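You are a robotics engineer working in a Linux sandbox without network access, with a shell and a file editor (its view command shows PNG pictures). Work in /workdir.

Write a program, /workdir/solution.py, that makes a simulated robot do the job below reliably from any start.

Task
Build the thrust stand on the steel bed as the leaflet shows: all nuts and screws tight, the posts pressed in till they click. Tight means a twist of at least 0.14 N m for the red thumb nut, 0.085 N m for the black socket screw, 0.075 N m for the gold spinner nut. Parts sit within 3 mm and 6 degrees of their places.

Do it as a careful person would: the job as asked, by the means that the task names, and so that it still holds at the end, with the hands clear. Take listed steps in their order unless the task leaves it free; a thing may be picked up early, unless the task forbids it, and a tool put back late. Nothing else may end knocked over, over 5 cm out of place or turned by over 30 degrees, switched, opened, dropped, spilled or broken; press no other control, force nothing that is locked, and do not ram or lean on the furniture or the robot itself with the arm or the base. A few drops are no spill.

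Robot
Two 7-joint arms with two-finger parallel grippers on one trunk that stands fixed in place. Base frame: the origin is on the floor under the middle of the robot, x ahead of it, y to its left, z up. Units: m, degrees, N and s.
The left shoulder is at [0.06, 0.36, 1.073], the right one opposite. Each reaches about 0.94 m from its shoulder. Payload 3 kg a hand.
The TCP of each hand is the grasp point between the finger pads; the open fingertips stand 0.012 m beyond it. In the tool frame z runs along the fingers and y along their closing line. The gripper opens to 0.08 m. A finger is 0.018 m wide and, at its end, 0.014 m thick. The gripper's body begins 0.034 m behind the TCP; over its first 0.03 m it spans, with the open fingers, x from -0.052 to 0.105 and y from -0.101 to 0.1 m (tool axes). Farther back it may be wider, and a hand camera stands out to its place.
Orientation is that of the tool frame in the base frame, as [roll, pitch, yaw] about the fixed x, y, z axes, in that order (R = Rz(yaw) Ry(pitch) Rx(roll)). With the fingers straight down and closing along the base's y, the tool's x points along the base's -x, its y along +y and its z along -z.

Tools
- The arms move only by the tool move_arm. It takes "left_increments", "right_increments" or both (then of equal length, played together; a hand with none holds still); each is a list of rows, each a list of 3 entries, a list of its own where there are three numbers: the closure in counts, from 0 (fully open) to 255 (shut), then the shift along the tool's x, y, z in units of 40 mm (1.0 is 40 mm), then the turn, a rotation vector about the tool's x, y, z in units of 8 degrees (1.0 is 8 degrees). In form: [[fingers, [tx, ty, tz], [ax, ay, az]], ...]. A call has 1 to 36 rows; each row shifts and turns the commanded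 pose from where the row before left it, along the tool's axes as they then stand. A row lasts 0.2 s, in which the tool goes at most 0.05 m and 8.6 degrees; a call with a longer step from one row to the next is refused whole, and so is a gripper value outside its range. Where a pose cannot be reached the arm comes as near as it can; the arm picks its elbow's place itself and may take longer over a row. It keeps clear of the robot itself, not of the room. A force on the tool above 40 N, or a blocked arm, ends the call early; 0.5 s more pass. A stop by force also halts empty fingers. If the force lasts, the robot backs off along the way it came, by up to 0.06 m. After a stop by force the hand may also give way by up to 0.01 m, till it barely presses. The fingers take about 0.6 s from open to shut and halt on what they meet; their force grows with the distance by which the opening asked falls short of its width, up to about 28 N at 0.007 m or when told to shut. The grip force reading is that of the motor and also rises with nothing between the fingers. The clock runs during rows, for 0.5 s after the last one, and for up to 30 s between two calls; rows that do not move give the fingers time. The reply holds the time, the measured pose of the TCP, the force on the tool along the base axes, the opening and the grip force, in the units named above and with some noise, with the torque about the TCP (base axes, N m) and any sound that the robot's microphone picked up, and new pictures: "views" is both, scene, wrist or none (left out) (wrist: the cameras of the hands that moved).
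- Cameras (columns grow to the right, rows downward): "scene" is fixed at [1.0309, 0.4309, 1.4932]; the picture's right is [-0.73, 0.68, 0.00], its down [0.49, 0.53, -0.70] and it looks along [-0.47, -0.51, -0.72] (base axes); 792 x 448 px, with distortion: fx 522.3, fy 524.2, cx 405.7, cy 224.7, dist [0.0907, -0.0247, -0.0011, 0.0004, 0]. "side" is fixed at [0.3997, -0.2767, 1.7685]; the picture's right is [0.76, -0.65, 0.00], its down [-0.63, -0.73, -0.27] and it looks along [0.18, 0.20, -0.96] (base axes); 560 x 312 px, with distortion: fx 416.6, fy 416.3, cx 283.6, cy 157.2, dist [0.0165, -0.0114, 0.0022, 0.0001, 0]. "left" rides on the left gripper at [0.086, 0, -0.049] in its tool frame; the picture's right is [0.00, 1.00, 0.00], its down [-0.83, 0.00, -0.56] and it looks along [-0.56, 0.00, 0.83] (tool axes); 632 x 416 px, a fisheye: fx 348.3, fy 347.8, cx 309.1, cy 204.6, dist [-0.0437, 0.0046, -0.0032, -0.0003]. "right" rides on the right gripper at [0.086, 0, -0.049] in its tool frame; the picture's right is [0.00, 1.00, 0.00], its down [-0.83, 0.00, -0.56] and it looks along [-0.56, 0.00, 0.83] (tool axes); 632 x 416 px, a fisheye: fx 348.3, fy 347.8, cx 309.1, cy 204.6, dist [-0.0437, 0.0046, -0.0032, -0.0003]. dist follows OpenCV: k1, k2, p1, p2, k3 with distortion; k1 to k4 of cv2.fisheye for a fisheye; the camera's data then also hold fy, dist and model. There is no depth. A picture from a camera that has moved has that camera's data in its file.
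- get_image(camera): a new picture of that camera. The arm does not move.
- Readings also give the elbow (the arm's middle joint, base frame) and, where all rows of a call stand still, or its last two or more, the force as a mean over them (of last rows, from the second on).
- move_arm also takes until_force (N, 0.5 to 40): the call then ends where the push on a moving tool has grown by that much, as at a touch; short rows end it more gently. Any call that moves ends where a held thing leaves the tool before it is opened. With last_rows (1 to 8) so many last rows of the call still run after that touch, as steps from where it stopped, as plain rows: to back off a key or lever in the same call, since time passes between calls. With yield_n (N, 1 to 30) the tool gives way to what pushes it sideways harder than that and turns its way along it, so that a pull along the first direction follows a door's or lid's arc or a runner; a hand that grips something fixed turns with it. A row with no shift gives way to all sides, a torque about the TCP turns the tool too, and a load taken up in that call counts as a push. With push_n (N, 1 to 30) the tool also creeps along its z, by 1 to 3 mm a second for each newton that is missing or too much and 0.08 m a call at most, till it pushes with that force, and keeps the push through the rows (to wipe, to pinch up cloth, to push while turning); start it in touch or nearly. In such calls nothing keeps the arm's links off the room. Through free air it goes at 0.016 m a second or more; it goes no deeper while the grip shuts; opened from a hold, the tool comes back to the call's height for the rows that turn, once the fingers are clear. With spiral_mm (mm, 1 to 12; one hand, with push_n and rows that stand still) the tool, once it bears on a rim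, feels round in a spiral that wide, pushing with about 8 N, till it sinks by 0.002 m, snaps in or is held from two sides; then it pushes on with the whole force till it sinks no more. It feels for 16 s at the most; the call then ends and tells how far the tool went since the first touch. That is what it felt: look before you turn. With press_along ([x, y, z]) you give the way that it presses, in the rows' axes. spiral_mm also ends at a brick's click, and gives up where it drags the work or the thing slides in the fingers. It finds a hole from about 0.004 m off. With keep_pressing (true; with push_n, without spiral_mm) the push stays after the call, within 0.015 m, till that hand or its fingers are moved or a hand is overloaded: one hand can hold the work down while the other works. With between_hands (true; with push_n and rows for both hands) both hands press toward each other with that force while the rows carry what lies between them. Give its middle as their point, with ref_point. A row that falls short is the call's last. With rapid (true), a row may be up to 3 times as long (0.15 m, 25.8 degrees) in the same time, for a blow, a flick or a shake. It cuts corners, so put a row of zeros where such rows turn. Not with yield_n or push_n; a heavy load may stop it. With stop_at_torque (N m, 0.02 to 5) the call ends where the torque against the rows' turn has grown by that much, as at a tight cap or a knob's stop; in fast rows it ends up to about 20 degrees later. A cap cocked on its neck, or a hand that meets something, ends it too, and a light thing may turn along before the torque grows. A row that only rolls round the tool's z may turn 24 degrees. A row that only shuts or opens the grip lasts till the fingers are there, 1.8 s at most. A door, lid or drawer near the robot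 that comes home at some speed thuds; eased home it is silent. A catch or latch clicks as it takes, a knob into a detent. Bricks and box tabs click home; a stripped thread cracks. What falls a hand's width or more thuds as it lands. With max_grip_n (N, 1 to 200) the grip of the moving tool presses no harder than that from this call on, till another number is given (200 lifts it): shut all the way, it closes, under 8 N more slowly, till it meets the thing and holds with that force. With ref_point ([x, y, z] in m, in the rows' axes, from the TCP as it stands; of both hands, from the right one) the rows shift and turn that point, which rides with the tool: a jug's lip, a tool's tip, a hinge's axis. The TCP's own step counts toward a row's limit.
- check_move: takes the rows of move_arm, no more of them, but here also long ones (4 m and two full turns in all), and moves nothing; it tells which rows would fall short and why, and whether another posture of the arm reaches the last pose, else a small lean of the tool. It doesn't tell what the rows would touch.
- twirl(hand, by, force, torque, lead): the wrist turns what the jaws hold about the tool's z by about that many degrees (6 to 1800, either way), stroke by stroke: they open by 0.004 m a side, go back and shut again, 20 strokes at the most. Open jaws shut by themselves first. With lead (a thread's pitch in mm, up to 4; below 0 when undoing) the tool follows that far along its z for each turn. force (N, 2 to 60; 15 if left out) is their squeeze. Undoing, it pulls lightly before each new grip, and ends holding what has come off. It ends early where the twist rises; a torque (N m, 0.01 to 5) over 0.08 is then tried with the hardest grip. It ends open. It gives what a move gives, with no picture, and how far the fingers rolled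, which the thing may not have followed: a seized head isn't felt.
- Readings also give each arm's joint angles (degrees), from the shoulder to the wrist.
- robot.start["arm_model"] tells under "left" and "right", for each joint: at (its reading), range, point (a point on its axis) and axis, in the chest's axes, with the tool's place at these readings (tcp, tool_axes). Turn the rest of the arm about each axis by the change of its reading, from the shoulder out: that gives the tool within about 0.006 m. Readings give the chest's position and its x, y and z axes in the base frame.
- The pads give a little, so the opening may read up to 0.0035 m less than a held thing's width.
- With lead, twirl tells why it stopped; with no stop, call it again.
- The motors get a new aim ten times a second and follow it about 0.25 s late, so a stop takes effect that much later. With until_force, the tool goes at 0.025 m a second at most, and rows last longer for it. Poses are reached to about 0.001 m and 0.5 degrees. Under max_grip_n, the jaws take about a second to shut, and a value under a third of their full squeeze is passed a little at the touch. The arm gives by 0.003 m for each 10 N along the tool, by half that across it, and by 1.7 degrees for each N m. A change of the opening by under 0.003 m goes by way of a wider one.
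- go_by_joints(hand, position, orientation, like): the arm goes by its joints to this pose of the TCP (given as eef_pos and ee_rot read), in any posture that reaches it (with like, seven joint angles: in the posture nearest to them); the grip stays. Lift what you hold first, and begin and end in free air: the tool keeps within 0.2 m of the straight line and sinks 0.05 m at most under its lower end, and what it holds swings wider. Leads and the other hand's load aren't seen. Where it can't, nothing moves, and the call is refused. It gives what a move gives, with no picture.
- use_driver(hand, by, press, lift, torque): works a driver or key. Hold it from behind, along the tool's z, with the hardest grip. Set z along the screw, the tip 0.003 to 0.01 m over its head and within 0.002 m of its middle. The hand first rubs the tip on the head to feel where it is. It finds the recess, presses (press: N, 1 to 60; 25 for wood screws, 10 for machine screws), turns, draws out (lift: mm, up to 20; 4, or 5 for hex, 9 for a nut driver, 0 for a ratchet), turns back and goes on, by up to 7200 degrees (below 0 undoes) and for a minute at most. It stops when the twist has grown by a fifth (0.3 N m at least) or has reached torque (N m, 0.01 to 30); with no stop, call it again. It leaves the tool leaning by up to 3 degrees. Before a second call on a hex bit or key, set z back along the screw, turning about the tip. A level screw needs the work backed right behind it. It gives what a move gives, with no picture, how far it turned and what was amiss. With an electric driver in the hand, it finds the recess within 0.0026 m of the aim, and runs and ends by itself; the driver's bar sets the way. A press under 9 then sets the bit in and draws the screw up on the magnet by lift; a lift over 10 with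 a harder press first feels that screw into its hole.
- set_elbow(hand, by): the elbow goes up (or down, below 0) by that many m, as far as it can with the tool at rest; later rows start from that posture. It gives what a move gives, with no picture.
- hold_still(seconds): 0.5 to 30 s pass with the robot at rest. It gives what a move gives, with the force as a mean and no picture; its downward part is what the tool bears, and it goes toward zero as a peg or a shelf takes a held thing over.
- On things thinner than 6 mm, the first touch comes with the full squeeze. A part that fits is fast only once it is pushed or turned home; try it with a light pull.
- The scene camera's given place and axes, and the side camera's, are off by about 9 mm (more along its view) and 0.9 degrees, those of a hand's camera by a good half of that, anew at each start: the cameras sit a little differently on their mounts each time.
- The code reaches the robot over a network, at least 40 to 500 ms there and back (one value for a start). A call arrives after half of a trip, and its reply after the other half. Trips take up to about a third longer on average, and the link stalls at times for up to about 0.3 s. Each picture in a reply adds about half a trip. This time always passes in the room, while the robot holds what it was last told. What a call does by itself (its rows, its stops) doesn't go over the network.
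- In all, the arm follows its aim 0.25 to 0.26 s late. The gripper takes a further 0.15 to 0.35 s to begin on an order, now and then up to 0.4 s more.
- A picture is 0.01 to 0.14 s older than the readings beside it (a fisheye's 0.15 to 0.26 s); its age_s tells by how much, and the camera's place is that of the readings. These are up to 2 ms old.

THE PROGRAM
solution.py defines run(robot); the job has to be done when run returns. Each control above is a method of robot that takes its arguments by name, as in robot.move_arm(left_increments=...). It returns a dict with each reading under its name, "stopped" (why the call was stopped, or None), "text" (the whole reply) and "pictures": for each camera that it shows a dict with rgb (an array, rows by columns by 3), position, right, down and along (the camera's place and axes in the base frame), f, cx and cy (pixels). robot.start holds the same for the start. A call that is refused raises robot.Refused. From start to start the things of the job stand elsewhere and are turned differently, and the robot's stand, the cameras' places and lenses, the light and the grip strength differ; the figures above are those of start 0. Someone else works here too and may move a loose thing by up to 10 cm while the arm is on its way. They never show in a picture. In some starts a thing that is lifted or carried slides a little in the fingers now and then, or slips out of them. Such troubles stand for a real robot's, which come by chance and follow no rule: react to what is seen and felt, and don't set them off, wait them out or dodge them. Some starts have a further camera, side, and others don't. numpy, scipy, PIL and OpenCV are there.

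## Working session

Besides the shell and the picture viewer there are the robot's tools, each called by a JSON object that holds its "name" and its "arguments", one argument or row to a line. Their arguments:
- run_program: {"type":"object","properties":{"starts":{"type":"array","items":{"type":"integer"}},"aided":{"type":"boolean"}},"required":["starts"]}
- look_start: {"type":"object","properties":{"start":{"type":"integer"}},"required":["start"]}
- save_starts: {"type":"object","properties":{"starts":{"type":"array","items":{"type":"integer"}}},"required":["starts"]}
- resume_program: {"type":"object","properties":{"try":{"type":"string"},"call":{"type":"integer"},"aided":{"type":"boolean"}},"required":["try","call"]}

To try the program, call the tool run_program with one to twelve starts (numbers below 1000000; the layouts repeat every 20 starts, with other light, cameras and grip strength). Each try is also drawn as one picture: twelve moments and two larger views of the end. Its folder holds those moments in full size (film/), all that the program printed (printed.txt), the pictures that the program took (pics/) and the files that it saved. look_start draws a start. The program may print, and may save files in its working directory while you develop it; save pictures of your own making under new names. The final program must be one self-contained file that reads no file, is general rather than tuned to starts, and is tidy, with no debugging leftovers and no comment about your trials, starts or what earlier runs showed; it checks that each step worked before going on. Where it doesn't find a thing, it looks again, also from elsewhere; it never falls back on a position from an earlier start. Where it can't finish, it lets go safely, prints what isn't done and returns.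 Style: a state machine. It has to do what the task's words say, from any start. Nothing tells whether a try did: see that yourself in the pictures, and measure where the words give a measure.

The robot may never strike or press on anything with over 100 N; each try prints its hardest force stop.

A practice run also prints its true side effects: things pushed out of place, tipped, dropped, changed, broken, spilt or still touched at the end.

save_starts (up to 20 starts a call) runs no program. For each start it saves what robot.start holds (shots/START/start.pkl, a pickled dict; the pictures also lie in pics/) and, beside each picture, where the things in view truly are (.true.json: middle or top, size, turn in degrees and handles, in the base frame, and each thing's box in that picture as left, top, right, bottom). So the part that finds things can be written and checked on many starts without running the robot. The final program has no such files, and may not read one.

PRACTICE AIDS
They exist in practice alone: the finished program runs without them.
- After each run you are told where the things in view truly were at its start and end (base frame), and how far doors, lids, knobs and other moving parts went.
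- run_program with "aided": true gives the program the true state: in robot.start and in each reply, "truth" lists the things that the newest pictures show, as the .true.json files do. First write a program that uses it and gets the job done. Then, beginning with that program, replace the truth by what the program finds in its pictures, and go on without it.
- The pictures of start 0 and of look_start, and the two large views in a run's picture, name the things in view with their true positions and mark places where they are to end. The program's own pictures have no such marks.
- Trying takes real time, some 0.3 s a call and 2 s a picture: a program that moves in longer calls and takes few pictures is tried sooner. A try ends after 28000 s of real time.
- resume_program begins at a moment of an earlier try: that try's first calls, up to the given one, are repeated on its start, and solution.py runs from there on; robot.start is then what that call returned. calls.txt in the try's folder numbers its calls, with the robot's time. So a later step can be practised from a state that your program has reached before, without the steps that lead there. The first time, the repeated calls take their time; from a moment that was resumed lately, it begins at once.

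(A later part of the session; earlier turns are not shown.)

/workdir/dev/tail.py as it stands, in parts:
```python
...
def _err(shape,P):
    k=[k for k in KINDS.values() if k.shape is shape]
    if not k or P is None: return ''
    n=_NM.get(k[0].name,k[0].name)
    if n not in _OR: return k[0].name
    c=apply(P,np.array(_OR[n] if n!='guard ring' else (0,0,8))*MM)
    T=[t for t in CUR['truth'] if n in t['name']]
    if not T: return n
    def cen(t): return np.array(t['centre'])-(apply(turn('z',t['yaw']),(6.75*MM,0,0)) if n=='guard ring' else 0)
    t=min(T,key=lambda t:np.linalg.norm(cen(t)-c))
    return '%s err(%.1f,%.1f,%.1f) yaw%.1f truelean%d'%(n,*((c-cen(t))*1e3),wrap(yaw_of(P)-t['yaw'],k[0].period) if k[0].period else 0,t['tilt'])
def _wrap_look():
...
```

```bash
cd /workdir/dev; cat p5_bench.py; sed -n 1,404p p3_vision.py
```

```text
# --------------------------------------------------------------------------
# The bench: what is known to stand where
# --------------------------------------------------------------------------

USUAL_BENCH_HEIGHT = 0.74
TALLEST_THING = 0.28
MAT_TO_WALL = 45 * MM
SURE_MERIT, LEAST_MERIT = 0.5, 0.3


class Relief:
    """How high things stand over each spot of the bench, with margins from tight to wide round them."""
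    CELL = 1.5 * MM
    CORNER = np.array([0.05, -0.95])
    SIZE = np.array([800, 1100])
    TIGHT, SNUG, FAIR, WIDE = range(4)

    def __init__(self, things, floor):
        heights = np.full(self.SIZE, floor, np.float32)
        for thing in things:
            for corners, planes in thing.kind.shape.solids:
                self._add_solid(heights, apply(thing.pose, corners), planes @ inverse(thing.pose))
        self.layers = [cv2.dilate(heights, cv2.getStructuringElement(cv2.MORPH_ELLIPSE, (size, size)))
                       for size in (3, 5, 7, 19)]

    def cells(self, points):
        return np.clip(np.rint((points[..., :2] - self.CORNER) / self.CELL).astype(int), 0, self.SIZE - 1)

    def _add_solid(self, heights, corners, planes):
        cells = self.cells(corners)
        window = tuple(slice(low, high + 1) for low, high in zip(cells.min(0), cells.max(0)))
        spots = np.moveaxis(np.mgrid[window], 0, -1) * self.CELL + self.CORNER
        rise = np.where(np.abs(planes[:, 2]) < 1e-9, 1e-9, planes[:, 2])
        limits = -(spots @ planes[:, :2].T + planes[:, 3]) / rise
        top, bottom = limits[..., rise > 0].min(-1), limits[..., rise < 0].max(-1)
        heights[window] = np.where(top > bottom, np.maximum(heights[window], top), heights[window])

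    def headroom(self, points, margin):
        """How far each row of points stays above the relief."""
        cells = self.cells(points)
        return (points[..., 2] - self.layers[margin][cells[..., 0], cells[..., 1]]).min(-1)


class Bench:
    """The things on the bench, its mat, and the wall on its right.
    snags are tool poses at which something has lately gone wrong."""

    def __init__(self):
        self.height = USUAL_BENCH_HEIGHT
        self.unseen_height = TALLEST_THING
        self.mat = None
        self.things = []
        self.snags = []
        self._reliefs = {}

    def add(self, name, pose=None):
        self.things.append(Thing(KINDS[name], pose))
        return self.things[-1]

    def named(self, name):
        return [thing for thing in self.things if thing.kind.name == name]

    def known(self, skip=None):
        return [thing for thing in self.things if thing.pose is not None and thing is not skip]

    def blockers(self, skip=None):
        return [(thing.kind.shape, thing.pose) for thing in self.known(skip)]

    def relief(self, skip=None):
        floor = self.height + self.unseen_height
        state = floor, *(thing.pose.tobytes() for thing in self.known(skip))
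        if state not in self._reliefs:
            self._reliefs = dict(list(self._reliefs.items())[-1:])
            self._reliefs[state] = Relief(self.known(skip), floor)
        return self._reliefs[state]

    def wall_gap(self, points):
        """How far each row of points stays from the wall."""
        wall = -1.0 if self.mat is None else self.mat[1][0] - MAT_TO_WALL
        return points[..., 1].min(-1) - wall

    def overlap(self, shape, pose, skip=None):
        """How deep a shape at a pose would stand in the known things."""
        depths = [0.0]
        for thing in self.known(skip):
            other = thing.kind.shape
            if np.linalg.norm(thing.centre - apply(pose, shape.centre)) < shape.radius + other.radius:
                between = inverse(thing.pose) @ pose
                depths.append(other.depth(apply(between, shape.probes)).min())
                depths.append(shape.depth(apply(inverse(between), other.probes)).min())
                depths.append(other.depth(apply(between, shape.solids[0][0].mean(0)[None]))[0])
        return -min(depths)

    def track(self, base, views, held=()):
        """Corrects the place of the bed or of a holder, and so of all that stands on it."""
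        blockers, corners = self.blockers(base) + list(held), base.kind.shape.corners
        near, far = (settle_on(base.kind, base.pose, views, blockers, span) for span in (2, 12))
        score, pose = far if far[0] > near[0] + 0.05 else near
        if score > LEAST_MERIT and np.abs(apply(pose, corners) - apply(base.pose, corners)).max() > 0.6 * MM:
            back = inverse(base.pose)
            for thing in self.known():
                spot = (back @ thing.pose)[:2, 3]
                if (corners.min(0)[:2] < spot).all() and (spot < corners.max(0)[:2]).all():
                    thing.pose = pose @ back @ thing.pose

    def area(self):
        """Where things may lie: on the mat or next to it."""
        (front, back), (right, left) = self.mat
        return (front - 15 * MM, back + 15 * MM), (right - 30 * MM, left + 0.12)

    def find_mat(self, views):
        top = TopView(views, area_round(self.named("bed")[0].centre, 0.34, 0.46), self.height, 2 * MM)
        green = cv2.morphologyEx(np.uint8(top.paint("green") > 0.5), cv2.MORPH_OPEN, np.ones((7, 7)))
        xs, ys = top.xs[green.sum(0) > 40], top.ys[green.sum(1) > 40]
        if len(xs) < 50 or len(ys) < 50:
            raise Trouble("the mat is not in sight")
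        self.mat = (xs[0], xs[-1]), (ys[0], ys[-1])

    def detect(self, kind, views, area, support=0.0, fall=(0, 0), count=5):
        """Where a thing that is not known yet may lie, on a support of the given
        height: (merit, pose) pairs, best first."""
        shape = kind.shape
        rest = raised(resting(shape, *fall), self.height + support)
        if fall == (0, 0):
            level, period = rest[2, 3] + kind.level * MM, kind.period
        else:
            heights, period = apply(rest, shape.points)[:, 2], 360 * (fall != (0, 180))
            level = np.percentile(heights, 70 if np.ptp(heights) < 0.15 else 100)
        stride = np.clip(math.degrees(5 * MM / shape.radius), 5, 20)
        yaws = np.linspace(0, period, max(1, round(period / stride)), endpoint=False)
        if kind.name == "leaflet":
            yaws, period = np.arange(-30, 31, 2.5), 0

        def both_ways(spot):
            frame = upright_frame(shape, spot)
            return [spot, frame @ turn("z", 180) @ inverse(frame) @ spot][:1 + (period == 360)]

        def has_room(spot):
            return min(self.overlap(shape, pose) for pose in both_ways(spot)) < 4 * MM

        found, blockers = [], self.blockers()
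        spots = likely_spots(shape, rest, level, yaws, views, area, 8 * count)
        for spot in itertools.islice(filter(has_room, spots), count):
            seeing = nearest_views(apply(spot, shape.centre), views) or views
            for pose in both_ways(spot):
                if self.overlap(shape, pose) < 4 * MM:
                    score, pose = settle_on(kind, pose, seeing, blockers, max(4, shape.radius / MM / 12))
                    if self.overlap(shape, pose) < 2 * MM:
                        found.append((score * min(1, 0.3 + share_in_sight(shape, pose, seeing, blockers)), pose))
        return sorted(found, key=lambda fit: -fit[0])

    def fit_propped(self, kind, pose, views):
        """Fits a thing that may lean any way; its merit is docked for that freedom."""
        shape, blockers = kind.shape, self.blockers()
        views = nearest_views(apply(pose, shape.centre), views) or views
        lean = min(10.0, 0.5 / shape.radius)
        best = 0.0, pose
        for _ in range(5):
            score, pose = fit_within(shape, pose, views, blockers, shape.centre,
                                     spread(3, 3, 5, lean, lean, lean), spread(3, 3, 5, 10, 10, 10))
            score *= min(1, 0.3 + share_in_sight(shape, pose, views, blockers))
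            if score < best[0] + 0.01 or self.overlap(shape, pose) > 3 * MM:
                break
            best = score, pose
        return best[0] - 0.08, best[1]


def area_round(point, half_x, half_y=None):
    half_y = half_y or half_x
    return (point[0] - half_x, point[0] + half_x), (point[1] - half_y, point[1] + half_y)


def common_area(first, second):
    """What two areas share, or None."""
    shared = [(max(a[0], b[0]), min(a[1], b[1])) for a, b in zip(first, second)]
    return shared if all(low < high for low, high in shared) else None


# --------------------------------------------------------------------------
# Pictures
# --------------------------------------------------------------------------

def ramp(value, low, high):
    return np.clip((value - low) / (high - low), 0, 1)


def likeness(paint, rgb):
    """How well colours (0 to 255) agree with a paint, from 0 to 1."""
    colours = np.asarray(rgb, np.float32).reshape(-1, 1, 3)
    hue, saturation, value = cv2.cvtColor(colours, cv2.COLOR_RGB2HSV).reshape(-1, 3).T

    colourful = saturation * value / (value + 8)

    def tinted(middle, width, least):
        near = ramp(np.abs(wrap(hue - middle)), width + 8, width)
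        return near * ramp(colourful, least - 0.12, least)

    agreement = {
        "black": lambda: ramp(value, 65, 38) * ramp(colourful, 0.42, 0.26),
        "silver": lambda: ramp(colourful, 0.35, 0.2) * ramp(value, 14, 30),
        "white": lambda: ramp(colourful, 0.3, 0.2) * ramp(value, 35, 65),
        "red": lambda: tinted(1, 7, 0.5),
        "rose": lambda: tinted(1, 10, 0.26),
        "orange": lambda: tinted(16, 12, 0.55),
        "wood": lambda: tinted(33, 12, 0.35),
        "brass": lambda: tinted(58, 22, 0.45) * ramp(saturation + hue / 150, 0.82, 0.94),
        "green": lambda: tinted(132, 30, 0.26),
        "steel": lambda: tinted(212, 18, 0.35),
        "blue": lambda: tinted(222, 14, 0.62),
        "pink": lambda: tinted(332, 18, 0.45),
    }[paint]()
    return agreement.reshape(np.shape(rgb)[:-1])


def contrast(step, mean):
    """A colour step relative to the colour about it, with brightness played
    down so that shadows count for little."""
    size = np.linalg.norm(mean, axis=-1, keepdims=True) + 1e-6
    shade = (step * mean).sum(-1, keepdims=True) * mean / size ** 2
    return (step - 0.6 * shade) / (size + 34)


def saturate(strength):
    return strength ** 4 / (strength ** 4 + 0.04 ** 4)


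def edge_field(image):
    """Edges as complex numbers: size from 0 to 1, angle twice that of the normal."""
    mean = cv2.GaussianBlur(image, (0, 0), 2.0)
    across = contrast(cv2.Sobel(image, -1, 1, 0, scale=0.25), mean)
    down = contrast(cv2.Sobel(image, -1, 0, 1, scale=0.25), mean)
    field = ((across + 1j * down) ** 2).sum(-1)
    return (field / (np.abs(field) + 0.05 ** 2)).astype(np.complex64)


class View:
    """A picture of a hand's fisheye camera. The mount, shared by all views of
    that camera, tells how the camera really sits relative to its given pose."""

    def __init__(self, picture, mount, tool, opening):
        self.focus = np.array([picture["f"], picture["fy"]])
        self.middle = np.array([picture["cx"], picture["cy"]])
        self.rgb = np.asarray(picture["rgb"], np.float32)
        self.rgb = np.maximum(self.rgb - 0.88 * self._haze(), 0)
        self.lens = np.append(np.array(picture["dist"], float)[::-1], 1.0)
        self.given = shift(*picture["position"])
        axes = np.array([picture["right"], picture["down"], picture["along"]]).T
        self.given[:3, :3] = Rotation.from_matrix(axes).as_matrix()
        self.mount, self.tool = mount, tool
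        self.fingers = fingers(opening)

    def _haze(self):
        """The grey that the lens lays over the whole picture, read from its darkest spots."""
        pixels = np.moveaxis(np.indices(self.rgb.shape[1::-1]), 0, -1).swapaxes(0, 1)
        smooth = cv2.GaussianBlur(self.rgb, (0, 0), 1.5)
        return np.float32(np.percentile(smooth[self.holds(pixels)].min(-1), 0.3))

    @property
    def pose(self):
        return self.given @ self.mount

    def project(self, points):
        pose = self.pose
        seen = (points - pose[:3, 3]) @ pose[:3, :3]
        off_axis = np.hypot(seen[..., 0], seen[..., 1]) + 1e-12
        angle = np.arctan2(off_axis, seen[..., 2])
        bent = angle * np.polyval(self.lens, np.minimum(angle, 1.3) ** 2)
        return seen[..., :2] * (bent / off_axis)[..., None] * self.focus + self.middle

    def holds(self, pixels, border=4):
        inside = (pixels > border) & (pixels < np.array(self.rgb.shape[1::-1]) - 1 - border)
        return inside.all(-1) & (np.linalg.norm((pixels - self.middle) / self.focus, axis=-1) < 1.0)

    def colours(self, pixels):
        return sample(self.rgb, pixels)

    def clear_of_fingers(self, pixels):
        clear = np.ones(self.rgb.shape[:2], np.float32)
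        for corners in apply(self.tool, self.fingers.corners).reshape(-1, 8, 3):
            cv2.fillConvexPoly(clear, cv2.convexHull(self.project(corners).astype(np.int32)), 0)
        return sample(cv2.erode(clear, np.ones((15, 15))), pixels)

    def sees(self, points, blockers):
        """Which points are in the picture, and hidden neither by the fingers
        nor by the blockers, which are (shape, pose) pairs."""
        seen = self.holds(self.project(points))
        eye = self.pose[:3, 3]
        for shape, pose in [(self.fingers, self.tool)] + list(blockers):
            back = inverse(pose)
            local, local_eye = apply(back, points), apply(back, eye)
            miss = np.cross(unit(local - local_eye), shape.centre - local_eye)
            near = np.flatnonzero(seen & (np.linalg.norm(miss, axis=1) < shape.radius))
            if len(near):
                seen[near] = ~shape.shades(local[near], local_eye)
        return seen


def sample(image, pixels):
    return cv2.remap(image, pixels.astype(np.float32), None, cv2.INTER_LINEAR,
                     borderMode=cv2.BORDER_REPLICATE)


# --------------------------------------------------------------------------
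# Fitting a shape to pictures
# --------------------------------------------------------------------------

def twist_pose(twist):
    pose = shift(*twist[:3])
    pose[:3, :3] = Rotation.from_rotvec(twist[3:]).as_matrix()
    return pose


def pose_twist(pose):
    return np.append(pose[:3, 3], Rotation.from_matrix(pose[:3, :3]).as_rotvec())


def spread(x=0.0, y=0.0, z=0.0, roll=0.0, pitch=0.0, yaw=0.0):
    """Uncertainty of a pose, from millimetres and degrees."""
    return np.append(np.array([x, y, z]) * MM, np.radians([roll, pitch, yaw])) + 1e-7


class Outline:
    """The edge points of a shape that a view shows."""

    def __init__(self, shape, pose, view, blockers=(), marks_only=False):
        to_eye = unit(apply(inverse(pose), view.pose[:3, 3]) - shape.points)
        facing = (shape.faces * to_eye[:, None]).sum(-1)
        rim = facing[:, 0] * facing[:, 1] < 0
        crease = shape.sharp & (facing.min(1) > 0.15)
        chosen = np.flatnonzero(crease & shape.marked if marks_only else rim | crease)
        chosen = chosen[view.sees(apply(pose, shape.points[chosen]), [(shape, pose), *blockers])]
        self.view = view
        self.local, self.along = shape.points[chosen], shape.along[chosen]
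        self.weights = np.where(rim | shape.marked, 1.0, 0.4)[chosen]
        self.place(pose)

    def place(self, pose):
        self.points = apply(pose, self.local)
        self.pixels = self.view.project(self.points)
        nudged = self.view.project(self.points[:, None] + 1e-5 * np.eye(3))
        self.slopes = (nudged - self.pixels[:, None]) / 1e-5
        self.tangents = unit(((self.along @ pose[:3, :3].T)[..., None] * self.slopes).sum(1))
        self.normals = self.tangents[:, ::-1] * [1, -1]

    def motion(self, frame):
        """Pixel motion (points, 6, 2) for a small twist of the shape in a frame."""
        slopes = self.slopes.swapaxes(1, 2)
        turning = np.cross((self.points - frame[:3, 3])[:, None], slopes)
        return np.concatenate([slopes @ frame[:3, :3], turning @ frame[:3, :3]], -1).swapaxes(1, 2)

    def match(self, reach):
        """Offset, along each normal, of the best edge within about so many
        pixels, and how clear that edge is."""
        steps = np.arange(-2 * reach - 1.5, 2 * reach + 1.51, 0.5)
        line = self.pixels[:, None] + steps[:, None] * self.normals[:, None]
        image = self.view.rgb
        colours = sum(sample(image, line + side * self.tangents[:, None]) for side in (-1, 0, 1)) / 3
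        strength = np.linalg.norm(contrast(colours[:, 4:] - colours[:, :-4],
                                           colours.mean(1, keepdims=True)), axis=-1)
        before, here, after = strength[:, :-2], strength[:, 1:-1], strength[:, 2:]
        peak = (here >= before) & (here > after)
        offsets = steps[3:-3] + 0.25 * (before - after) / np.minimum(before + after - 2 * here, -1e-9)
        merit = np.where(peak, np.sqrt(here) * saturate(here) * np.exp(-0.5 * (offsets / reach) ** 2), 0)
        best = np.arange(len(merit)), merit.argmax(1)
        return np.where(peak[best], offsets[best], 0), np.where(peak[best], saturate(here[best]), 0)


def outlines(shape, pose, views, blockers, marks_only=False):
    found = [Outline(shape, pose, view, blockers, marks_only) for view in views]
    return [outline for outline in found if len(outline.points) >= 8]


def search(shape, pose, views, frame, span, blockers=()):
    """The best pose on a grid of twists, within a span about the given one."""
    lines = outlines(shape, pose, views, blockers)
    if not lines:
        return pose
    motions = [line.motion(frame) for line in lines]
    pixels = span * np.linalg.norm(np.vstack(motions), axis=-1).mean(0)
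    for stride in np.arange(1.5, 12, 0.25):
        halves = np.round(pixels / stride).astype(int)
        if np.prod(2 * halves + 1) < 6000:
            break
    axes = [np.linspace(-1, 1, 2 * half + 1) * width * (half > 0) for half, width in zip(halves, span)]
    twists = np.stack(np.meshgrid(*axes, indexing="ij"), -1).reshape(-1, 6)
    total, count = np.zeros(len(twists)), 0
    for line, motion in zip(lines, motions):
        field = edge_field(line.view.rgb)
        field = cv2.GaussianBlur(np.dstack([field.real, field.imag]), (0, 0), stride / 2)
        few = slice(None, None, len(motion) // 120 + 1)
        found = sample(field, line.pixels[few, None] + twists @ motion[few])
        angles = 2 * np.arctan2(line.normals[few, 1], line.normals[few, 0])
        wanted = np.stack([np.cos(angles), np.sin(angles)], -1)[:, None]
        total += line.weights[few] @ np.maximum((found * wanted).sum(-1), 0)
        count += line.weights[few].sum()
    best = twists[np.argmax(total / count * (1 - 0.08 * ((twists / span) ** 2).sum(1)))]
    return frame @ twist_pose(best) @ inverse(frame) @ pose


def refine(shape, pose, views, frame, doubt, blockers=(), reaches=(3, 2, 1.5, 1, 1),
           marks_only=False, mount_doubt=None):
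    """Moves the pose, and with mount_doubt also the views' mount, till the
    shape's edges lie on those in the pictures."""
    mount = views[0].mount
    stiffness = np.append(doubt, spread() if mount_doubt is None else mount_doubt) ** -2.0
    twist, start = np.zeros(6), inverse(frame) @ pose
    for index, reach in enumerate(reaches):
        if index % 3 == 0:
            lines = outlines(shape, pose, views, blockers, marks_only)
        if not lines:
            break
        rows, offsets, weights = [], [], []
        for line in lines:
            line.place(pose)
            offset, clearness = line.match(reach)
            motion = np.hstack([line.motion(frame @ shift(*twist[:3])), -line.motion(line.view.pose)])
            rows.append((motion * line.normals[:, None]).sum(-1))
            offsets.append(offset)
            weights.append(clearness * line.weights)
        rows, offsets, weights = np.vstack(rows), np.hstack(offsets), np.hstack(weights)
        drift = np.append(twist, 0 * twist if mount_doubt is None else pose_twist(mount))
        step = np.zeros(12)
        for _ in range(4):
            trust = 0.5 * weights / (1 + ((offsets - rows @ step) / (0.5 * reach)) ** 2) ** 2
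            step = np.linalg.solve(rows.T * trust @ rows + np.diag(stiffness),
                                   rows.T @ (trust * offsets) - stiffness * drift)
        twist += step[:6]
        pose = frame @ twist_pose(twist) @ start
        if mount_doubt is not None:
            mount[:] = mount @ twist_pose(step[6:])
    return pose


def agreement(shape, pose, views, blockers=()):
    """The share of the shape's edges, and of its worst paint, that the views bear out."""
    hits, edges, painted = 0.0, 0.0, {}
    for line in outlines(shape, pose, views, blockers):
        offsets, clearness = line.match(1.0)
        hits += line.weights @ (clearness * np.exp(-0.5 * (offsets / 0.9) ** 2))
        edges += line.weights.sum()
        to_eye = unit(apply(inverse(pose), line.view.pose[:3, 3]) - shape.skin)
        chosen = np.flatnonzero(((shape.skin_normals * to_eye).sum(1) > 0.3) & (shape.paints != ""))
        chosen = chosen[line.view.sees(apply(pose, shape.skin[chosen]), [(shape, pose), *blockers])]
        for paint in set(shape.paints[chosen]):
            pixels = line.view.project(apply(pose, shape.skin[chosen[shape.paints[chosen] == paint]]))
            painted.setdefault(paint, []).extend(likeness(paint, line.view.colours(pixels[None])[0]))
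    shares = [np.mean(painted[paint]) if len(painted.get(paint, ())) >= 6 else 0.4
              for paint in set(shape.paints) - {""}]
    return hits / max(edges, 12), float(min(shares, default=1.0))


def share_in_sight(shape, pose, views, blockers):
    """How much of the shape's outline the blockers leave to be seen."""
    seen, whole = (sum(len(line.points) for line in outlines(shape, pose, views, others))
                   for others in (blockers, ()))
    return seen / max(whole, 1)


def nearest_views(point, views, count=3):
    showing = [view for view in views if view.sees(point[None], ())[0]]
    return sorted(showing, key=lambda view: np.linalg.norm(view.pose[:3, 3] - point))[:count]


# --------------------------------------------------------------------------
# Searching the bench
# --------------------------------------------------------------------------

class TopView:
    """Several views laid over each other in one level plane; rows run along y."""

    def __init__(self, views, area, height, step):
        self.step = step
        self.xs, self.ys = (np.arange(low, high, step) for low, high in area)
        grid = np.stack(np.broadcast_arrays(self.xs[None], self.ys[:, None], height), -1)
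        self.layers, self.weights = [], []
        for view in views:
            pixels = view.project(grid)
            rise = view.pose[2, 3] - height
            sharpness = (rise / np.linalg.norm(grid - view.pose[:3, 3], axis=-1)) ** 6 / rise ** 2
            smooth = cv2.GaussianBlur(view.rgb, (0, 0), 0.35 * step * view.focus[0] / rise)
            self.layers.append(sample(smooth, pixels))
            self.weights.append(sharpness * view.holds(pixels) * view.clear_of_fingers(pixels))
        self.weights = (self.weights / (np.sum(self.weights, 0) + 1e-3)).astype(np.float32)

    def blend(self, measure):
        return sum(weight * measure(layer) for layer, weight in zip(self.layers, self.weights))

    def paint(self, name):
        return self.blend(lambda layer: likeness(name, layer)).astype(np.float32)


def likely_spots(shape, rest, level, yaws, views, area, count):
    """Poses (the rest pose, shifted and turned) that make the shape's outline at
    a level, and its main paint, agree best with the views."""
    step = float(np.clip(shape.radius / 28, 1.5 * MM, 5 * MM))
    margin = shape.radius + 15 * MM
    top = TopView(views, [(low - margin, high + margin) for low, high in area], level, step)
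    above = apply(inverse(rest), [0, 0, 10.0])
    facing = shape.faces @ unit(above)
    points, skin = apply(rest, shape.points), apply(rest, shape.skin)
    shown = ((facing.max(1) > 0.01) & (shape.sharp | (facing.min(1) <= 0.01))
             & (np.abs(points[:, 2] - level) < 9 * MM) & ~shape.shades(shape.points, above))
    if not shown.any():
        return []
    names, counts = np.unique(shape.paints[shape.paints != ""], return_counts=True)
    paint = names[counts.argmax()] if len(names) else None
    painted = (shape.paints == paint) & (np.abs(skin[:, 2] - level) < 25 * MM) & ~shape.shades(shape.skin, above)
    edges = cv2.GaussianBlur(top.blend(edge_field).view(np.float32).reshape(len(top.ys), -1, 2), (0, 0), 0.7)
    maps = [edges[..., 0], edges[..., 1]] + ([top.paint(paint)] if painted.any() else [])
    half = int(np.linalg.norm(skin[:, :2], axis=1).max() / step) + 6

    def stamp(spots, values, yaw):
        kernel = np.zeros((2 * half + 1, 2 * half + 1), np.float32)
        columns, rows = (np.round(apply(turn("z", yaw), spots)[:, :2] / step).astype(int) + half).T
        np.add.at(kernel, (rows, columns), values)
        return kernel

    best, best_yaw = np.full(maps[0].shape, -1.0), np.zeros(maps[0].shape)
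    for yaw in yaws:
        along = shape.along[shown] @ (turn("z", yaw) @ rest)[:2, :3].T
        wanted = -(along[:, 0] + 1j * along[:, 1]) ** 2 / shown.sum()
        kernels = [stamp(points[shown], wanted.real, yaw), stamp(points[shown], wanted.imag, yaw)]
        inside, whole = stamp(skin[painted], 1, yaw) > 0, np.uint8(stamp(skin, 1, yaw) > 0)
        around = cv2.dilate(whole, np.ones((9, 9))) - cv2.dilate(whole, np.ones((5, 5)))
        kernels.append(np.float32(0.5 * inside / max(inside.sum(), 1) - 0.4 * around / around.sum()))
        response = sum(cv2.filter2D(image, -1, kernel, borderType=cv2.BORDER_CONSTANT)
                       for image, kernel in zip(maps, kernels))
        best_yaw[response > best] = yaw
        best = np.maximum(best, response)
    within_x, within_y = ((low <= line) & (line <= high) for line, (low, high) in zip((top.xs, top.ys), area))
    rows, columns = np.nonzero((best >= cv2.dilate(best, np.ones((9, 9)))) & within_x & within_y[:, None])
    order = np.argsort(-best[rows, columns])[:count]
    return [flat(top.xs[column], top.ys[row], 0, best_yaw[row, column]) @ rest
            for row, column in zip(rows[order], columns[order])]


def upright_frame(shape, pose):
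    return shift(*apply(pose, shape.centre))


def merit(shape, pose, views, blockers=()):
    edges, paint = agreement(shape, pose, views, blockers)
    return edges * (0.4 + 0.6 * min(1.0, paint / 0.5))


def settle_on(kind, pose, views, blockers, span_mm):
    """Fits a thing that lies at a known height near the given pose; gives its merit and pose."""
    shape = kind.shape
    turns = kind.period > 0 or 30 < lean_of(pose) < 150
    span_degrees = min(12.0, math.degrees(span_mm * MM / shape.radius)) * turns
    pose = search(shape, pose, views, upright_frame(shape, pose),
                  spread(span_mm, span_mm, yaw=span_degrees), blockers)
    pose = refine(shape, pose, views, upright_frame(shape, pose), spread(3, 3, yaw=5 * turns), blockers)
    return merit(shape, pose, views, blockers), pose


def fit_within(shape, pose, views, blockers, pivot, span, doubt):
    """Searches and refines a pose, turning the shape about a point of its own."""
    pose = search(shape, pose, views, shift(*apply(pose, pivot)), span, blockers)
    pose = refine(shape, pose, views, shift(*apply(pose, pivot)), doubt, blockers)
    return merit(shape, pose, views, blockers), pose


def fit_in_fingers(shape, pose, view, contact):
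    """Fits a held thing, which may have slid down or swung between the pads."""
    line = view.tool[:3, 1]
    frame = shift(*apply(view.tool, contact))
    frame[:3, :3] = np.stack([unit(np.cross(line, UP)), line, unit(UP - line[2] * line)], 1)
    steady = refine(shape, pose, [view], frame, spread(0.5, 0.3, 0.7, 0.3, 0.7, 0.5))
    fits = [(merit(shape, steady, [view]) + 0.06, steady)]
    for slide in (0, 7, 14, 21):
        slid = frame @ shift(z=-slide * MM) @ inverse(frame) @ pose
        slid = search(shape, slid, [view], frame, spread(2.5, 0, 4, 0, min(12, 0.25 / shape.radius)))
        slid = refine(shape, slid, [view], frame, spread(1, 0.3, 2, 0.3, 3, 0.5))
        fits.append((merit(shape, slid, [view]) - 0.002 * slide, slid))
    return best_of(fits)


def best_of(fits):
    return max(fits, key=lambda fit: fit[0], default=(0.0, None))
```

```bash
cd /workdir/dev; for s in 58 69 63 66; do echo "== $s"; n=$(grep -n "INJECTED drop of load cell" ../runs/019_start$s/out.txt | head -1 | cut -d: -f1); tail -n +$((n-2)) ../runs/019_start$s/out.txt | grep -v 'NEXT_STEP\|RECOVER\|^  File\|^    [a-z(]' | sed -e 's/^ *//; s/truelean/tl/; s/contact//; s/ roll0//' | cut -c1-170 | head -48; done
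```

```text
== 58
#99 in hand 0.78 moved(-0.0,0.2,0.2) turned 0.3 cell err(-0.5,-0.2,-0.3) yaw0.4 tl0
#99 t222 cpu37 CARRY load cell sb0.0
INJECTED drop of load cell row 5
!! #101 Dropped injected drop of the load cell
#102 t227 cpu37 LOCATE load cell sb1.0
#106 candidates 0.40(413.1,-440.9,756.7 y-100.7 l105.0) 0.39(433.0,-335.8,756.7 y79.3 l105.0) 0.36(413.4,-440.8,758.9 y-100.6 l103.7)
Traceback (most recent call last):
~~~~~^^
~~^^^
^^^^^
~~~~~~~~~~~~^^^^^^^^^^^^^^
P=olde(s,thing,pose); say('    #%d examine'%CUR['r']._n,_ps(P),_err(thing.kind.shape,P)); return P
~~~~~~~~~~~~~~~^^^^^^^^^^^^^^^^^^^^^^^^^^^^^^^^^^^^^^^^^^^^^^^^^^^^^^^^
F=oldc(s,kind,views,area,*a); say('    #%d candidates'%CUR['r']._n,*['%.2f%s'%(sc,_ps(P)) for sc,P in F[:3]]); return F
~~~~~~~~~~~~^^^^^^^^^^^^^^^^^^^^^^^^^^^^^^^^^^^^^^^^
cv2.error: OpenCV(4.12.0) /io/opencv/modules/imgproc/src/smooth.dispatch.cpp:293: error: (-215:Assertion failed) ksize.width > 0 && ksize.width % 2 == 1 && ksize.height >


END t280 cpu126
== 69
#97 settle 0.81 (588.3,-175.6,749.6 y-90.0 l0.0) bed err(0.4,-0.6,-0.4) yaw-0.0 tl0
#97 t243 cpu37 CARRY load cell sb0.0
INJECTED drop of load cell row 17
!! #99 Dropped injected drop of the load cell
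#100 t251 cpu37 LOCATE load cell sb1.0
#104 candidates 0.76(490.3,-170.0,749.6 y-159.4 l0.0) 0.69(490.3,-169.9,749.8 y-159.4 l0.2) 0.64(586.8,-121.4,761.6 y20.5 l90.0)
Traceback (most recent call last):
~~~~~^^
~~^^^
^^^^^
~~~~~~~~~~~~^^^^^^^^^^^^^^
P=olde(s,thing,pose); say('    #%d examine'%CUR['r']._n,_ps(P),_err(thing.kind.shape,P)); return P
~~~~~~~~~~~~~~~^^^^^^^^^^^^^^^^^^^^^^^^^^^^^^^^^^^^^^^^^^^^^^^^^^^^^^^^
F=oldc(s,kind,views,area,*a); say('    #%d candidates'%CUR['r']._n,*['%.2f%s'%(sc,_ps(P)) for sc,P in F[:3]]); return F
~~~~~~~~~~~~^^^^^^^^^^^^^^^^^^^^^^^^^^^^^^^^^^^^^^^^
cv2.error: OpenCV(4.12.0) /io/opencv/modules/imgproc/src/smooth.dispatch.cpp:293: error: (-215:Assertion failed) ksize.width > 0 && ksize.width % 2 == 1 && ksize.height >


END t293 cpu53
== 63
#92 in hand 0.78 moved(-0.1,-0.1,0.2) turned 0.2 cell err(0.3,0.1,-0.5) yaw-0.4 tl0
#92 t212 cpu38 CARRY load cell sb0.0
INJECTED drop of load cell row 9
!! #94 Dropped injected drop of the load cell
#95 t218 cpu38 LOCATE load cell sb1.0
#99 posture [42.0, 18.0, -30.0, 111.0, -1.0, 55.0, -76.0] -> [14.0, 16.0, -0.0, 110.0, -12.0, 57.0, -69.0] got [14.0, 16.0, 0.0, 110.0, -12.0, 57.0, -69.0] 1.7s 1464
#101 candidates 0.86(628.0,-268.5,749.7 y-89.4 l0.0) 0.81(627.9,-268.5,749.5 y-89.4 l0.3) 0.66(616.1,-161.0,760.2 y90.5 l85.2)
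#107 candidates 0.71(627.9,-268.3,749.7 y-89.5 l0.0) 0.63(627.8,-268.3,749.9 y-89.5 l0.2) 0.63(627.8,-268.3,749.9 y-89.5 l0.2)
#107 examine (627.9,-268.3,749.7 y-89.5 l0.0) cell err(-0.6,0.2,-0.1) yaw-0.5 tl0
#107 t259 cpu57 GRIP load cell sb1.0
#109 settle 0.89 (687.7,-225.0,749.7 y-90.0 l0.0) bed err(-0.3,0.0,-0.3) yaw-0.0 tl0
#109 settle 0.89 (687.7,-225.0,749.7 y-90.0 l0.0) bed err(-0.3,0.0,-0.3) yaw-0.0 tl0
#109 settle 0.87 (628.1,-268.1,749.7 y-89.5 l0.0) cell err(-0.4,0.4,-0.1) yaw-0.5 tl0
#117 in hand 0.79 moved(-0.1,0.2,0.1) turned 0.2 cell err(-0.0,0.5,-0.5) yaw0.4 tl0
#117 settle 0.87 (687.6,-225.0,749.7 y-90.0 l0.0) bed err(-0.3,-0.0,-0.3) yaw-0.0 tl0
#117 settle 0.87 (687.6,-225.0,749.7 y-90.0 l0.0) bed err(-0.3,-0.0,-0.3) yaw-0.0 tl0
#117 t283 cpu58 CARRY load cell sb1.0
INJECTED drop of load cell row 8
!! #119 Dropped injected drop of the load cell
#120 t288 cpu58 LOCATE load cell sb2.0
#124 candidates 0.64(770.8,-93.6,824.6 y-163.3 l99.6) 0.45(771.3,-94.9,825.2 y-162.1 l103.0) 0.44(852.8,-86.6,759.4 y18.0 l33.2)
#130 candidates 0.08(813.9,-86.2,880.7 y-100.6 l90.0) 0.07(838.6,-40.5,831.3 y98.0 l146.8) 0.05(816.2,-120.0,880.7 y2.9 l90.0)
#130 examine None 
#136 candidates 0.29(688.5,-229.7,785.7 y-86.0 l150.0) 0.27(688.7,-224.3,787.8 y-82.0 l146.8) 0.25(681.1,-136.9,841.3 y94.1 l146.8)
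#136 examine None 
#143 candidates 0.14(698.6,-235.9,782.0 y-94.4 l158.9) 0.11(706.1,-221.5,776.7 y-84.0 l77.0) 0.11(722.8,-144.5,787.8 y83.9 l146.8)
#143 examine None 
#156 candidates 0.48(683.5,-224.7,777.3 y-94.3 l4.8) 0.46(687.2,-225.1,773.5 y-90.7 l6.1) 0.40(686.5,-287.7,780.3 y-90.8 l168.4)
#162 candidates 0.27(693.0,-142.5,835.2 y95.1 l103.0) 0.25(681.2,-137.0,841.3 y94.1 l146.8) 0.23(688.3,-213.4,766.7 y-85.7 l30.0)
#162 examine None 
#168 candidates 0.36(686.4,-285.4,780.6 y-90.7 l168.3) 0.35(686.5,-287.6,780.1 y-90.7 l168.3) 0.35(686.5,-287.6,780.1 y-90.7 l168.3)
#168 examine None 
#174 candidates 0.29(1034.8,-544.5,751.7 y0.0 l90.0) 0.29(1034.5,-550.4,765.9 y0.1 l165.0) 0.28(1032.1,-560.3,764.7 y0.0 l150.0)
#174 examine None 
!! #174 Trouble the load cell can't be found
#175 t659 cpu551 LOCATE load cell sb5.0
#179 candidates 0.55(684.6,-224.5,776.2 y-93.0 l6.0) 0.53(684.5,-224.7,775.8 y-93.3 l5.7) 0.48(683.5,-224.6,779.4 y-94.1 l3.8)
#185 candidates 0.28(681.1,-137.2,841.3 y94.1 l146.8) 0.27(688.4,-224.1,787.8 y-82.0 l146.8) 0.27(693.9,-127.8,835.2 y94.9 l103.0)
#185 examine None 
#192 candidates 0.09(757.8,-220.4,771.1 y-89.7 l120.0) 0.09(757.2,-113.1,771.1 y90.3 l120.0) 0.08(742.1,-218.5,774.7 y-89.6 l150.0)
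#192 examine None 
#198 candidates 0.05(783.5,-233.2,759.4 y88.3 l33.2) 0.05(768.2,-299.4,764.3 y-98.1 l33.2) 0.04(754.9,-332.5,777.8 y-107.6 l146.8)
#198 examine None 
#210 candidates 0.50(684.4,-224.7,775.0 y-93.7 l5.9) 0.47(683.4,-224.9,777.3 y-94.4 l4.5) 0.38(686.8,-224.9,768.7 y-90.6 l3.1)
#216 posture [-2.0, 26.0, 19.0, 104.0, -10.0, 52.0, -53.0] -> [42.0, 28.0, -30.0, 104.0, 17.0, 53.0, -71.0] got [42.0, 28.0, -30.0, 104.0, 18.0, 53.0, -71.0] 2.2s 1464
#218 candidates 0.29(687.8,-229.3,787.8 y-86.0 l146.8) 0.29(681.3,-136.8,841.3 y94.0 l146.8) 0.25(693.7,-141.6,834.6 y94.1 l106.7)
#218 examine None 
#220 posture [23.0, 30.0, -8.0, 95.0, 4.0, 55.0, -181.0] -> [-20.0, 39.0, 45.0, 94.0, -31.0, 60.0, -161.0] got [-20.0, 39.0, 45.0, 94.0, -30.0, 60.0, -161.0] 2.4s 1464
== 66
#69 in hand 0.76 moved(-0.3,-0.3,0.2) turned 0.1 cell err(-0.2,0.4,-0.1) yaw-0.1 tl0
#69 t186 cpu36 CARRY load cell sb0.0
INJECTED drop of load cell row 17
!! #71 Dropped injected drop of the load cell
#72 t194 cpu37 LOCATE load cell sb1.0
#76 posture [48.0, 20.0, -29.0, 108.0, 0.0, 58.0, -70.0] -> [22.0, 18.0, -0.0, 107.0, -11.0, 59.0, -62.0] got [21.0, 18.0, 1.0, 107.0, -11.0, 60.0, -62.0] 1.9s 1464
#78 candidates 0.33(639.3,-175.2,794.4 y-88.2 l0.7) 0.33(639.3,-175.2,794.4 y-88.2 l0.7) 0.31(626.9,-173.7,776.9 y-88.6 l90.0)
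#84 candidates 0.28(630.3,-87.1,841.1 y94.9 l146.8) 0.28(652.2,-174.7,781.5 y-85.1 l103.0) 0.28(644.2,-82.4,835.0 y94.9 l103.0)
#84 examine None 
#91 candidates 0.15(784.4,-43.8,831.1 y84.8 l146.8) 0.15(772.6,-150.6,775.6 y-98.1 l150.0) 0.14(754.8,-171.7,766.2 y-99.7 l125.2)
#91 examine None 
#97 candidates 0.26(643.0,-82.1,835.0 y95.6 l103.0) 0.26(652.1,-171.8,781.5 y-84.4 l103.0) 0.25(629.4,-83.1,841.1 y95.5 l146.8)
#97 examine None 
#109 candidates 0.33(810.5,272.9,786.1 y-138.3 l61.1) 0.32(639.0,-175.0,787.5 y-88.7 l1.0) 0.31(626.4,-83.6,830.4 y91.6 l90.0)
#109 examine None 
#115 candidates 0.27(630.3,-87.9,841.1 y95.0 l146.8) 0.27(652.3,-174.6,781.5 y-85.0 l103.0) 0.26(628.4,-174.2,776.9 y-87.3 l90.0)
#115 examine None 
#121 candidates 0.25(636.8,-175.2,776.2 y-91.5 l1.9) 0.24(635.3,-174.8,782.4 y-92.8 l1.2) 0.23(638.9,-174.9,790.9 y-89.2 l1.5)
#121 examine None 
!! #121 Trouble the load cell can't be found
#122 t534 cpu502 LOCATE load cell sb4.0
#126 candidates 0.30(633.1,-179.3,793.8 y-88.4 l117.1) 0.27(638.1,-175.0,796.5 y-90.1 l1.4) 0.24(641.4,-79.3,841.1 y92.8 l146.8)
#132 candidates 0.26(637.6,-179.7,787.6 y-85.6 l146.8) 0.26(630.5,-87.3,841.1 y94.4 l146.8) 0.23(634.4,-179.2,793.5 y-88.3 l123.7)
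#132 examine None 
#139 candidates 0.15(775.7,-70.4,760.9 y79.2 l120.0) 0.15(767.3,-168.7,783.5 y-89.7 l97.4) 0.14(757.1,-163.4,771.5 y-101.2 l103.0)
#139 examine None 
#145 candidates 0.26(628.1,-132.2,813.0 y91.6 l143.3) 0.24(634.4,-174.7,782.5 y-93.5 l0.6) 0.24(635.2,-174.7,780.2 y-93.2 l0.3)
#145 examine None 
#157 candidates 0.33(639.1,-175.1,786.6 y-88.7 l1.6) 0.33(638.9,-174.9,788.5 y-88.7 l0.7) 0.32(809.6,273.2,786.1 y-138.7 l61.1)
#163 candidates 0.27(630.2,-86.0,841.1 y95.1 l146.8) 0.27(638.5,-175.9,787.6 y-84.9 l146.8) 0.27(644.1,-82.5,835.0 y95.1 l103.0)
#163 examine None 
#163 examine None 
#169 candidates 0.27(635.8,-174.7,782.5 y-91.9 l1.2) 0.26(635.6,-174.8,782.3 y-92.1 l1.4) 0.26(636.7,-175.1,776.1 y-91.5 l2.9)
#169 examine None 
!! #169 Trouble the load cell can't be found
#170 t877 cpu997 LOCATE load cell sb7.0
#174 candidates 0.26(637.9,-175.1,796.2 y-90.2 l1.4) 0.25(633.7,-113.7,825.2 y91.5 l160.9) 0.24(635.7,-174.9,784.4 y-91.9 l1.1)
#180 candidates 0.29(630.9,-173.6,776.6 y-85.0 l77.0) 0.28(652.5,-171.6,781.5 y-85.0 l103.0) 0.28(630.3,-87.9,841.1 y95.0 l146.8)
#180 examine None 
#186 candidates 0.27(635.7,-175.1,777.1 y-92.8 l1.2) 0.24(634.9,-175.2,780.7 y-93.1 l1.0) 0.23(629.9,-113.8,820.2 y91.7 l159.3)
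#186 examine None 
#193 candidates 0.18(620.5,-162.0,787.6 y-96.6 l146.8) 0.18(631.2,-70.4,841.1 y83.4 l146.8) 0.17(646.8,-75.4,835.0 y83.4 l103.0)
#193 examine None 
#205 candidates 0.59(924.6,218.1,751.6 y-150.8 l90.0) 0.56(1005.3,288.3,751.6 y29.2 l90.0) 0.43(924.1,218.6,749.2 y-151.8 l92.5)
#205 examine None 
#211 posture [2.0, 18.0, 20.0, 114.0, -8.0, 49.0, -24.0] -> [36.0, 18.0, -15.0, 113.0, 6.0, 49.0, -33.0] got [34.0, 18.0, -13.0, 113.0, 5.0, 50.0, -32.0] 1.8s 1464
#213 candidates 0.28(630.7,-172.6,776.6 y-85.0 l77.0) 0.28(652.1,-174.2,781.5 y-85.0 l103.0) 0.28(644.0,-82.0,835.0 y95.0 l103.0)
#213 examine None 
```

```bash
cd /workdir/dev; sed -n 150,295p p2_shapes.py; cat t50.py; cat t48.py; for s in 58 61 62 63 64 65 66 67 68 69 73 74; do tail -1 ../runs/019_start$s/out.txt; tail -1 ../runs/019_start$s/log.txt | cut -c1-14; done | paste - -
```

```text
MOTOR = Shape([("black", box((-33, 33), (-16, 16), (8, 14))),
               ("black", box((-33, 33), (-16, -12.7), (0, 8))), ("black", box((-33, 33), (12.7, 16), (0, 8))),
               ("black", rod(14, (14, 30))), (None, rod(14, (30, 32))), (None, rod(2.5, (32, 48), sides=12))],
              [(None, circle(14, z=32))])
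SCREW = Shape([("black", lathe((2, 0), (3, 1.3), (3, 12), sides=16)),
               ("black", lathe((5, 12), (5, 17.4), (4.3, 18), sides=16))], spacing=1.5)
DRIVER = Shape([(None, rod(2.85, (0, 62), sides=12)),
                ("blue", lathe((8, 61.4), (12.85, 67), (12.85, 134.2), (12.4, 138.4), sides=6)),
                (None, lathe((10.8, 138.4), (10.8, 142), (9.8, 143)))], spacing=3)
PROPELLER = Shape([("pink", rod(6.75, (0, 9))), ("pink", blade(1)), ("pink", blade(-1))],
                  [(None, circle(2.6, z=9, sides=12))])
SPINNER = Shape([("brass", lathe((7.95, 0), (7.9, 8), (7.2, 13), (4.5, 18), (0.8, 22)))])
POST = Shape([(None, lathe((2.5, 0), (4, 2), (4, 8), sides=16)), (None, rod(8, (8, 10))),
              (None, lathe((6.45, 10), (6.45, 63), (6, 63.5))),
              (None, lathe((3, 63.5), (3, 73.5), (1.2, 75.5), sides=16))])
RING = Shape([("orange", ring_wall(index)) for index in range(36)]
             + [("orange", rod(8, (0, 16), x, y)) for x, y in GUARD_SPOTS],
             [(None, circle(3.4, x, y, 16, 16)) for x, y in GUARD_SPOTS], spacing=5)
RACK = Shape([("wood", box((-62.5, 62.5), (-15, 15), (0, 14)))], spacing=3)
DRIVER_STAND = Shape([("wood", box((-19.4, 19.4), (-17, 17), (0, 44))),
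                      ("wood", box((-112, -19.4), (-17, 17), (0, 14)))],
                     [(None, circle(3, x, z=14, sides=12)) for x in (-92, -50)], spacing=3)
PROPELLER_STAND = Shape([("wood", box((-22, 22), (-16, 16), (0, 5))), (None, rod(4, (5, 13), sides=12))],
                        spacing=3)
LEAFLET = Shape([("white", np.vstack([box((0, 4), (-210, 210), [5]), box((152, 156), (-210, 210), [265])])),
                 (None, np.vstack([box((10, 190), (-205, 205), [0]), box([154], (-205, 205), [255])]))],
                spacing=12)


HAND = Shape([(None, corners) for corners in (
    box((-22, 22), (-104, 104), (-60, -34)), box((-30, 30), (-104, 104), (-110, -60)),
    box((-30, 30), (-92, 92), (-152, -110)), rod(45, (-160, -100), sides=12), rod(52, (-260, -160), sides=12),
    box((-53, -20), (-18, 18), (-84, -39)), box((20, 80), (-9, 9), (-98, -68)),
    box((74, 114), (-18, 18), (-84, -46)))], spacing=4.5)
CAMERA_ON_TOOL = np.array([0.086, 0.0, -0.049])
CAMERA_SIGHT = unit([-0.56, 0.0, 0.83])
FULL_OPENING = 80 * MM
FINGERTIP_BEYOND = 12 * MM


@functools.lru_cache(maxsize=None)
def finger_shape(opening_mm):
    inner = opening_mm / 2
    sections = ((9, 14, (-6, 12)), (10.5, 21, (-18, -6)), (10.5, 27, (-34, -18)))
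    return Shape([(None, box((-half, half), (side * inner, side * (inner + thick)), z))
                  for half, thick, z in sections for side in (1, -1)], spacing=2.5)


def fingers(opening):
    return finger_shape(round(opening / MM))


@dataclass(eq=False)
class Kind:
    """A sort of thing. Lengths are in millimetres, in the shape's own frame.

    rests tells the (roll, pitch) of each way it can lie, the nearest to upright
    first, and from what lean it settles that way when let go."""
    name: str
    shape: Shape
    level: float         # height of the outline that shows from above
    period: float = 0.0  # it looks the same after such a turn; 0: round
    grips: tuple = ()    # sets of grips, the best first
    rests: dict = None

    @property
    def propped_rests(self):
        """(roll, pitch) of the ways it can lie with one side up on something."""
        steps = range(-30, 31, 15)
        tilts = itertools.product(steps if self.period else [0], steps)
        return [(roll + aside, pitch + along) for aside, along in tilts if 0 < math.hypot(aside, along) < 35
                for roll, pitch in self.rests if not (pitch and self.period)]

    def leans_from_rests(self, ups):
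        """Angles (..., rests) between directions of the shape and those that point up in its rests."""
        twins = np.array([turn("z", yaw) for yaw in np.arange(0, 360, self.period or 5)])
        rest_ups = apply_each(twins, np.array([resting(self.shape, *rest)[2, :3] for rest in self.rests]))
        return np.degrees(np.arccos(np.clip(np.einsum("...k,trk->...tr", ups, rest_ups).max(-2), -1, 1)))


def resting(shape, roll=0.0, pitch=0.0):
    """Pose of a shape that lies, so turned, on the plane z = 0 with its middle over the origin."""
    pose = turn("y", pitch) @ turn("x", roll)
    x, y, _ = apply(pose, shape.centre)
    return shift(-x, -y, -apply(pose, shape.corners)[:, 2].min()) @ pose


def grips(width, lines, *points):
    """A set of grips: the width between the pads, and pairs of a point between them and their closing line."""
    return width * MM, [(np.array(point) * MM, line) for point in points for line in lines]


BY_X, BY_Y, BY_Z = np.eye(3)[:, None]
ANY_SIDE = circle(1, sides=48)[:24]
HEX_FACES = ANY_SIDE[4::8]
WALL_GRIPS = 4.5 * MM, [((71.4 * line + 11 * UP) * MM, line)
                        for index, line in enumerate(circle(1)) if 1 < index % 8 < 7]
KINDS = {kind.name: kind for kind in (
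    Kind("bed", BED, 0, 360),
    Kind("leaflet", LEAFLET, 5, 360),
    Kind("rack", RACK, 14, 180),
    Kind("driver stand", DRIVER_STAND, 14, 360),
    Kind("propeller stand", PROPELLER_STAND, 5, 180),
    Kind("spacer", SPACER, 12, 180,
         (grips(24, BY_Y, (0, 0, 10)), grips(71, BY_X, (0, 0, 10)), grips(12, BY_Z, (0, 0, 6)),
          grips(24, BY_Y, (-22, 0, 10), (22, 0, 10)), grips(12, BY_Z, (-22, 0, 6), (22, 0, 6))),
         {(0, 0): 36, (90, 0): 10}),
    Kind("load cell", CELL, 22, 360,
         (grips(24, BY_Y, (-53.5, 0, 11)), grips(22, BY_Z, (-53.5, 0, 11)),
          grips(24, BY_Y, (-84, 0, 11), (-23, 0, 11)), grips(22, BY_Z, (-84, 0, 11), (-23, 0, 11))),
         {(0, 0): 10, (0, 90): 3, (0, -90): 3, (90, 0): 10, (-90, 0): 10, (180, 0): 10}),
    Kind("thumb nut", THUMB_NUT, 14, 0,
         (grips(20, ANY_SIDE, (0, 0, 10)), grips(20, ANY_SIDE, (0, 0, 5)), grips(14, BY_Z, (0, 0, 7))),
         {(0, 0): 31, (0, 90): 26, (0, 180): 20}),
    Kind("motor", MOTOR, 14, 180,
         (grips(32, BY_Y, (0, 0, 12)), grips(66, BY_X, (0, 0, 12)), grips(28, ANY_SIDE, (0, 0, 26))),
         {(0, 0): 38, (96, 0): 25, (128, 17): 10, (128, -17): 10, (0, 132): 10}),
    Kind("screw", SCREW, 17, 0,
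         (grips(10, ANY_SIDE, (0, 0, 17)), grips(10, ANY_SIDE, (0, 0, 14)), grips(18, BY_Z, (0, 0, 9))),
         {(0, 0): 3, (0, 81): 55, (0, 180): 10}),
    Kind("driver", DRIVER, 143, 60,
         (grips(23, HEX_FACES, (0, 0, 113)), grips(23, HEX_FACES, (0, 0, 85))),
         {(90, 0): 35}),
    Kind("propeller", PROPELLER, 5, 180,
         (grips(13.5, BY_Y, (0, 0, 8.5)), grips(13.5, BY_Y, (0, 0, 2)), grips(14.5, BY_Y, (-30, 0.5, 5), (30, -0.5, 5))),
         {(0, 0): 76, (180, 0): 20}),
    Kind("spinner nut", SPINNER, 12, 0,
         (grips(16, ANY_SIDE, (0, 0, 9.5)), grips(22, BY_Z, (0, 0, 11))),
         {(0, 0): 28, (0, 92): 20}),
    Kind("post", POST, 63, 0,
         (*(grips(13, ANY_SIDE, (0, 0, height)) for height in (47, 57, 28)), grips(75, BY_Z, (0, 0, 37.75))),
         {(0, 92): 20}),
    Kind("guard ring", RING, 16, 120, (WALL_GRIPS,), {(0, 0): 10}),
)}


@dataclass(eq=False)
class Thing:
    """A thing on the bench; its pose is None while it is in a hand or lost."""
    kind: Kind
    pose: np.ndarray = None
    last_pose: np.ndarray = None

    @property
    def centre(self):
        return apply(self.pose, self.kind.shape.centre)
# truth history of a part: run name
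from lib import *
import sys
f=open('/workdir/runs/%s/pics.pk'%sys.argv[1],'rb'); last=None
while True:
    try: d=pickle.load(f)
    except Exception: break
    T=[(np.round(np.array(t['centre'])*1e3).astype(int).tolist(),t['yaw'],t['tilt']) for t in d['truth'] if sys.argv[2] in t['name']]
    if T and T!=last: print(d['n'],d['tag'],T); last=T
# replay of a search: run part near-views.. -- close-views..
from lib import *
import sys
class B(Builder):
    def __init__(s): s.step=None; s.seated={}
def builder(v,mat):
    b=B(); b.bench=bench_of(v); b.bench.mat=mat
    c=b.bench.named('load cell')[0]
    if c.pose is not None and c.pose[2,3]>0.755: b.seated['c']=c
    return b
def mat_of(run):
    import re; return eval(re.search(r'mat (\[\[.*\]\])',open('/workdir/runs/%s/out.txt'%run).read())[1])
if __name__=='__main__':
    run,name=sys.argv[1:3]; V=loadp(run); kind=KINDS[name]; ims=[]
    for spec in sys.argv[3:]:
        ns,xy,half=spec.split(':'); views=[byn(V,int(n)) for n in ns.split(',')]; b=builder(views[-1],mat_of(run))
        for t in b.bench.named(name):
            if t.pose is not None and np.hypot(*(t.centre[:2]-np.array(eval(xy))/1e3))<0.04: t.pose=None
        t0=time.time(); F=b.candidates(kind,views,area_round(np.array(eval(xy))/1e3,float(half)/1e3))
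        print(spec,'%.0fs'%(time.time()-t0),*['%.2f%s'%(sc,ps(P)) for sc,P in F[:4]],flush=True)
        ims+=[overlay([(kind.shape,F[0][1])],v,size=300) for v in views[:2]]
    mosaic(ims,4,'a.png')
END t280 cpu126	#112 [483] mov
END t2495 cpu316	#769 [3925] mo
END t3386 cpu1038	#973 [6400] mo
END t981 cpu810	#234 [1992] mo
END t1966 cpu2080	#421 [6214] mo
END t3825 cpu3029	#813 [8528] mo
END t1188 cpu1365	#221 [3451] mo
END t1503 cpu751	#410 [3415] mo
END t2889 cpu918	#880 [6095] mo
END t293 cpu53	#110 [415] mov
END t2458 cpu2316	#499 [6724] mo
END t2884 cpu402	#881 [4931] mo
```

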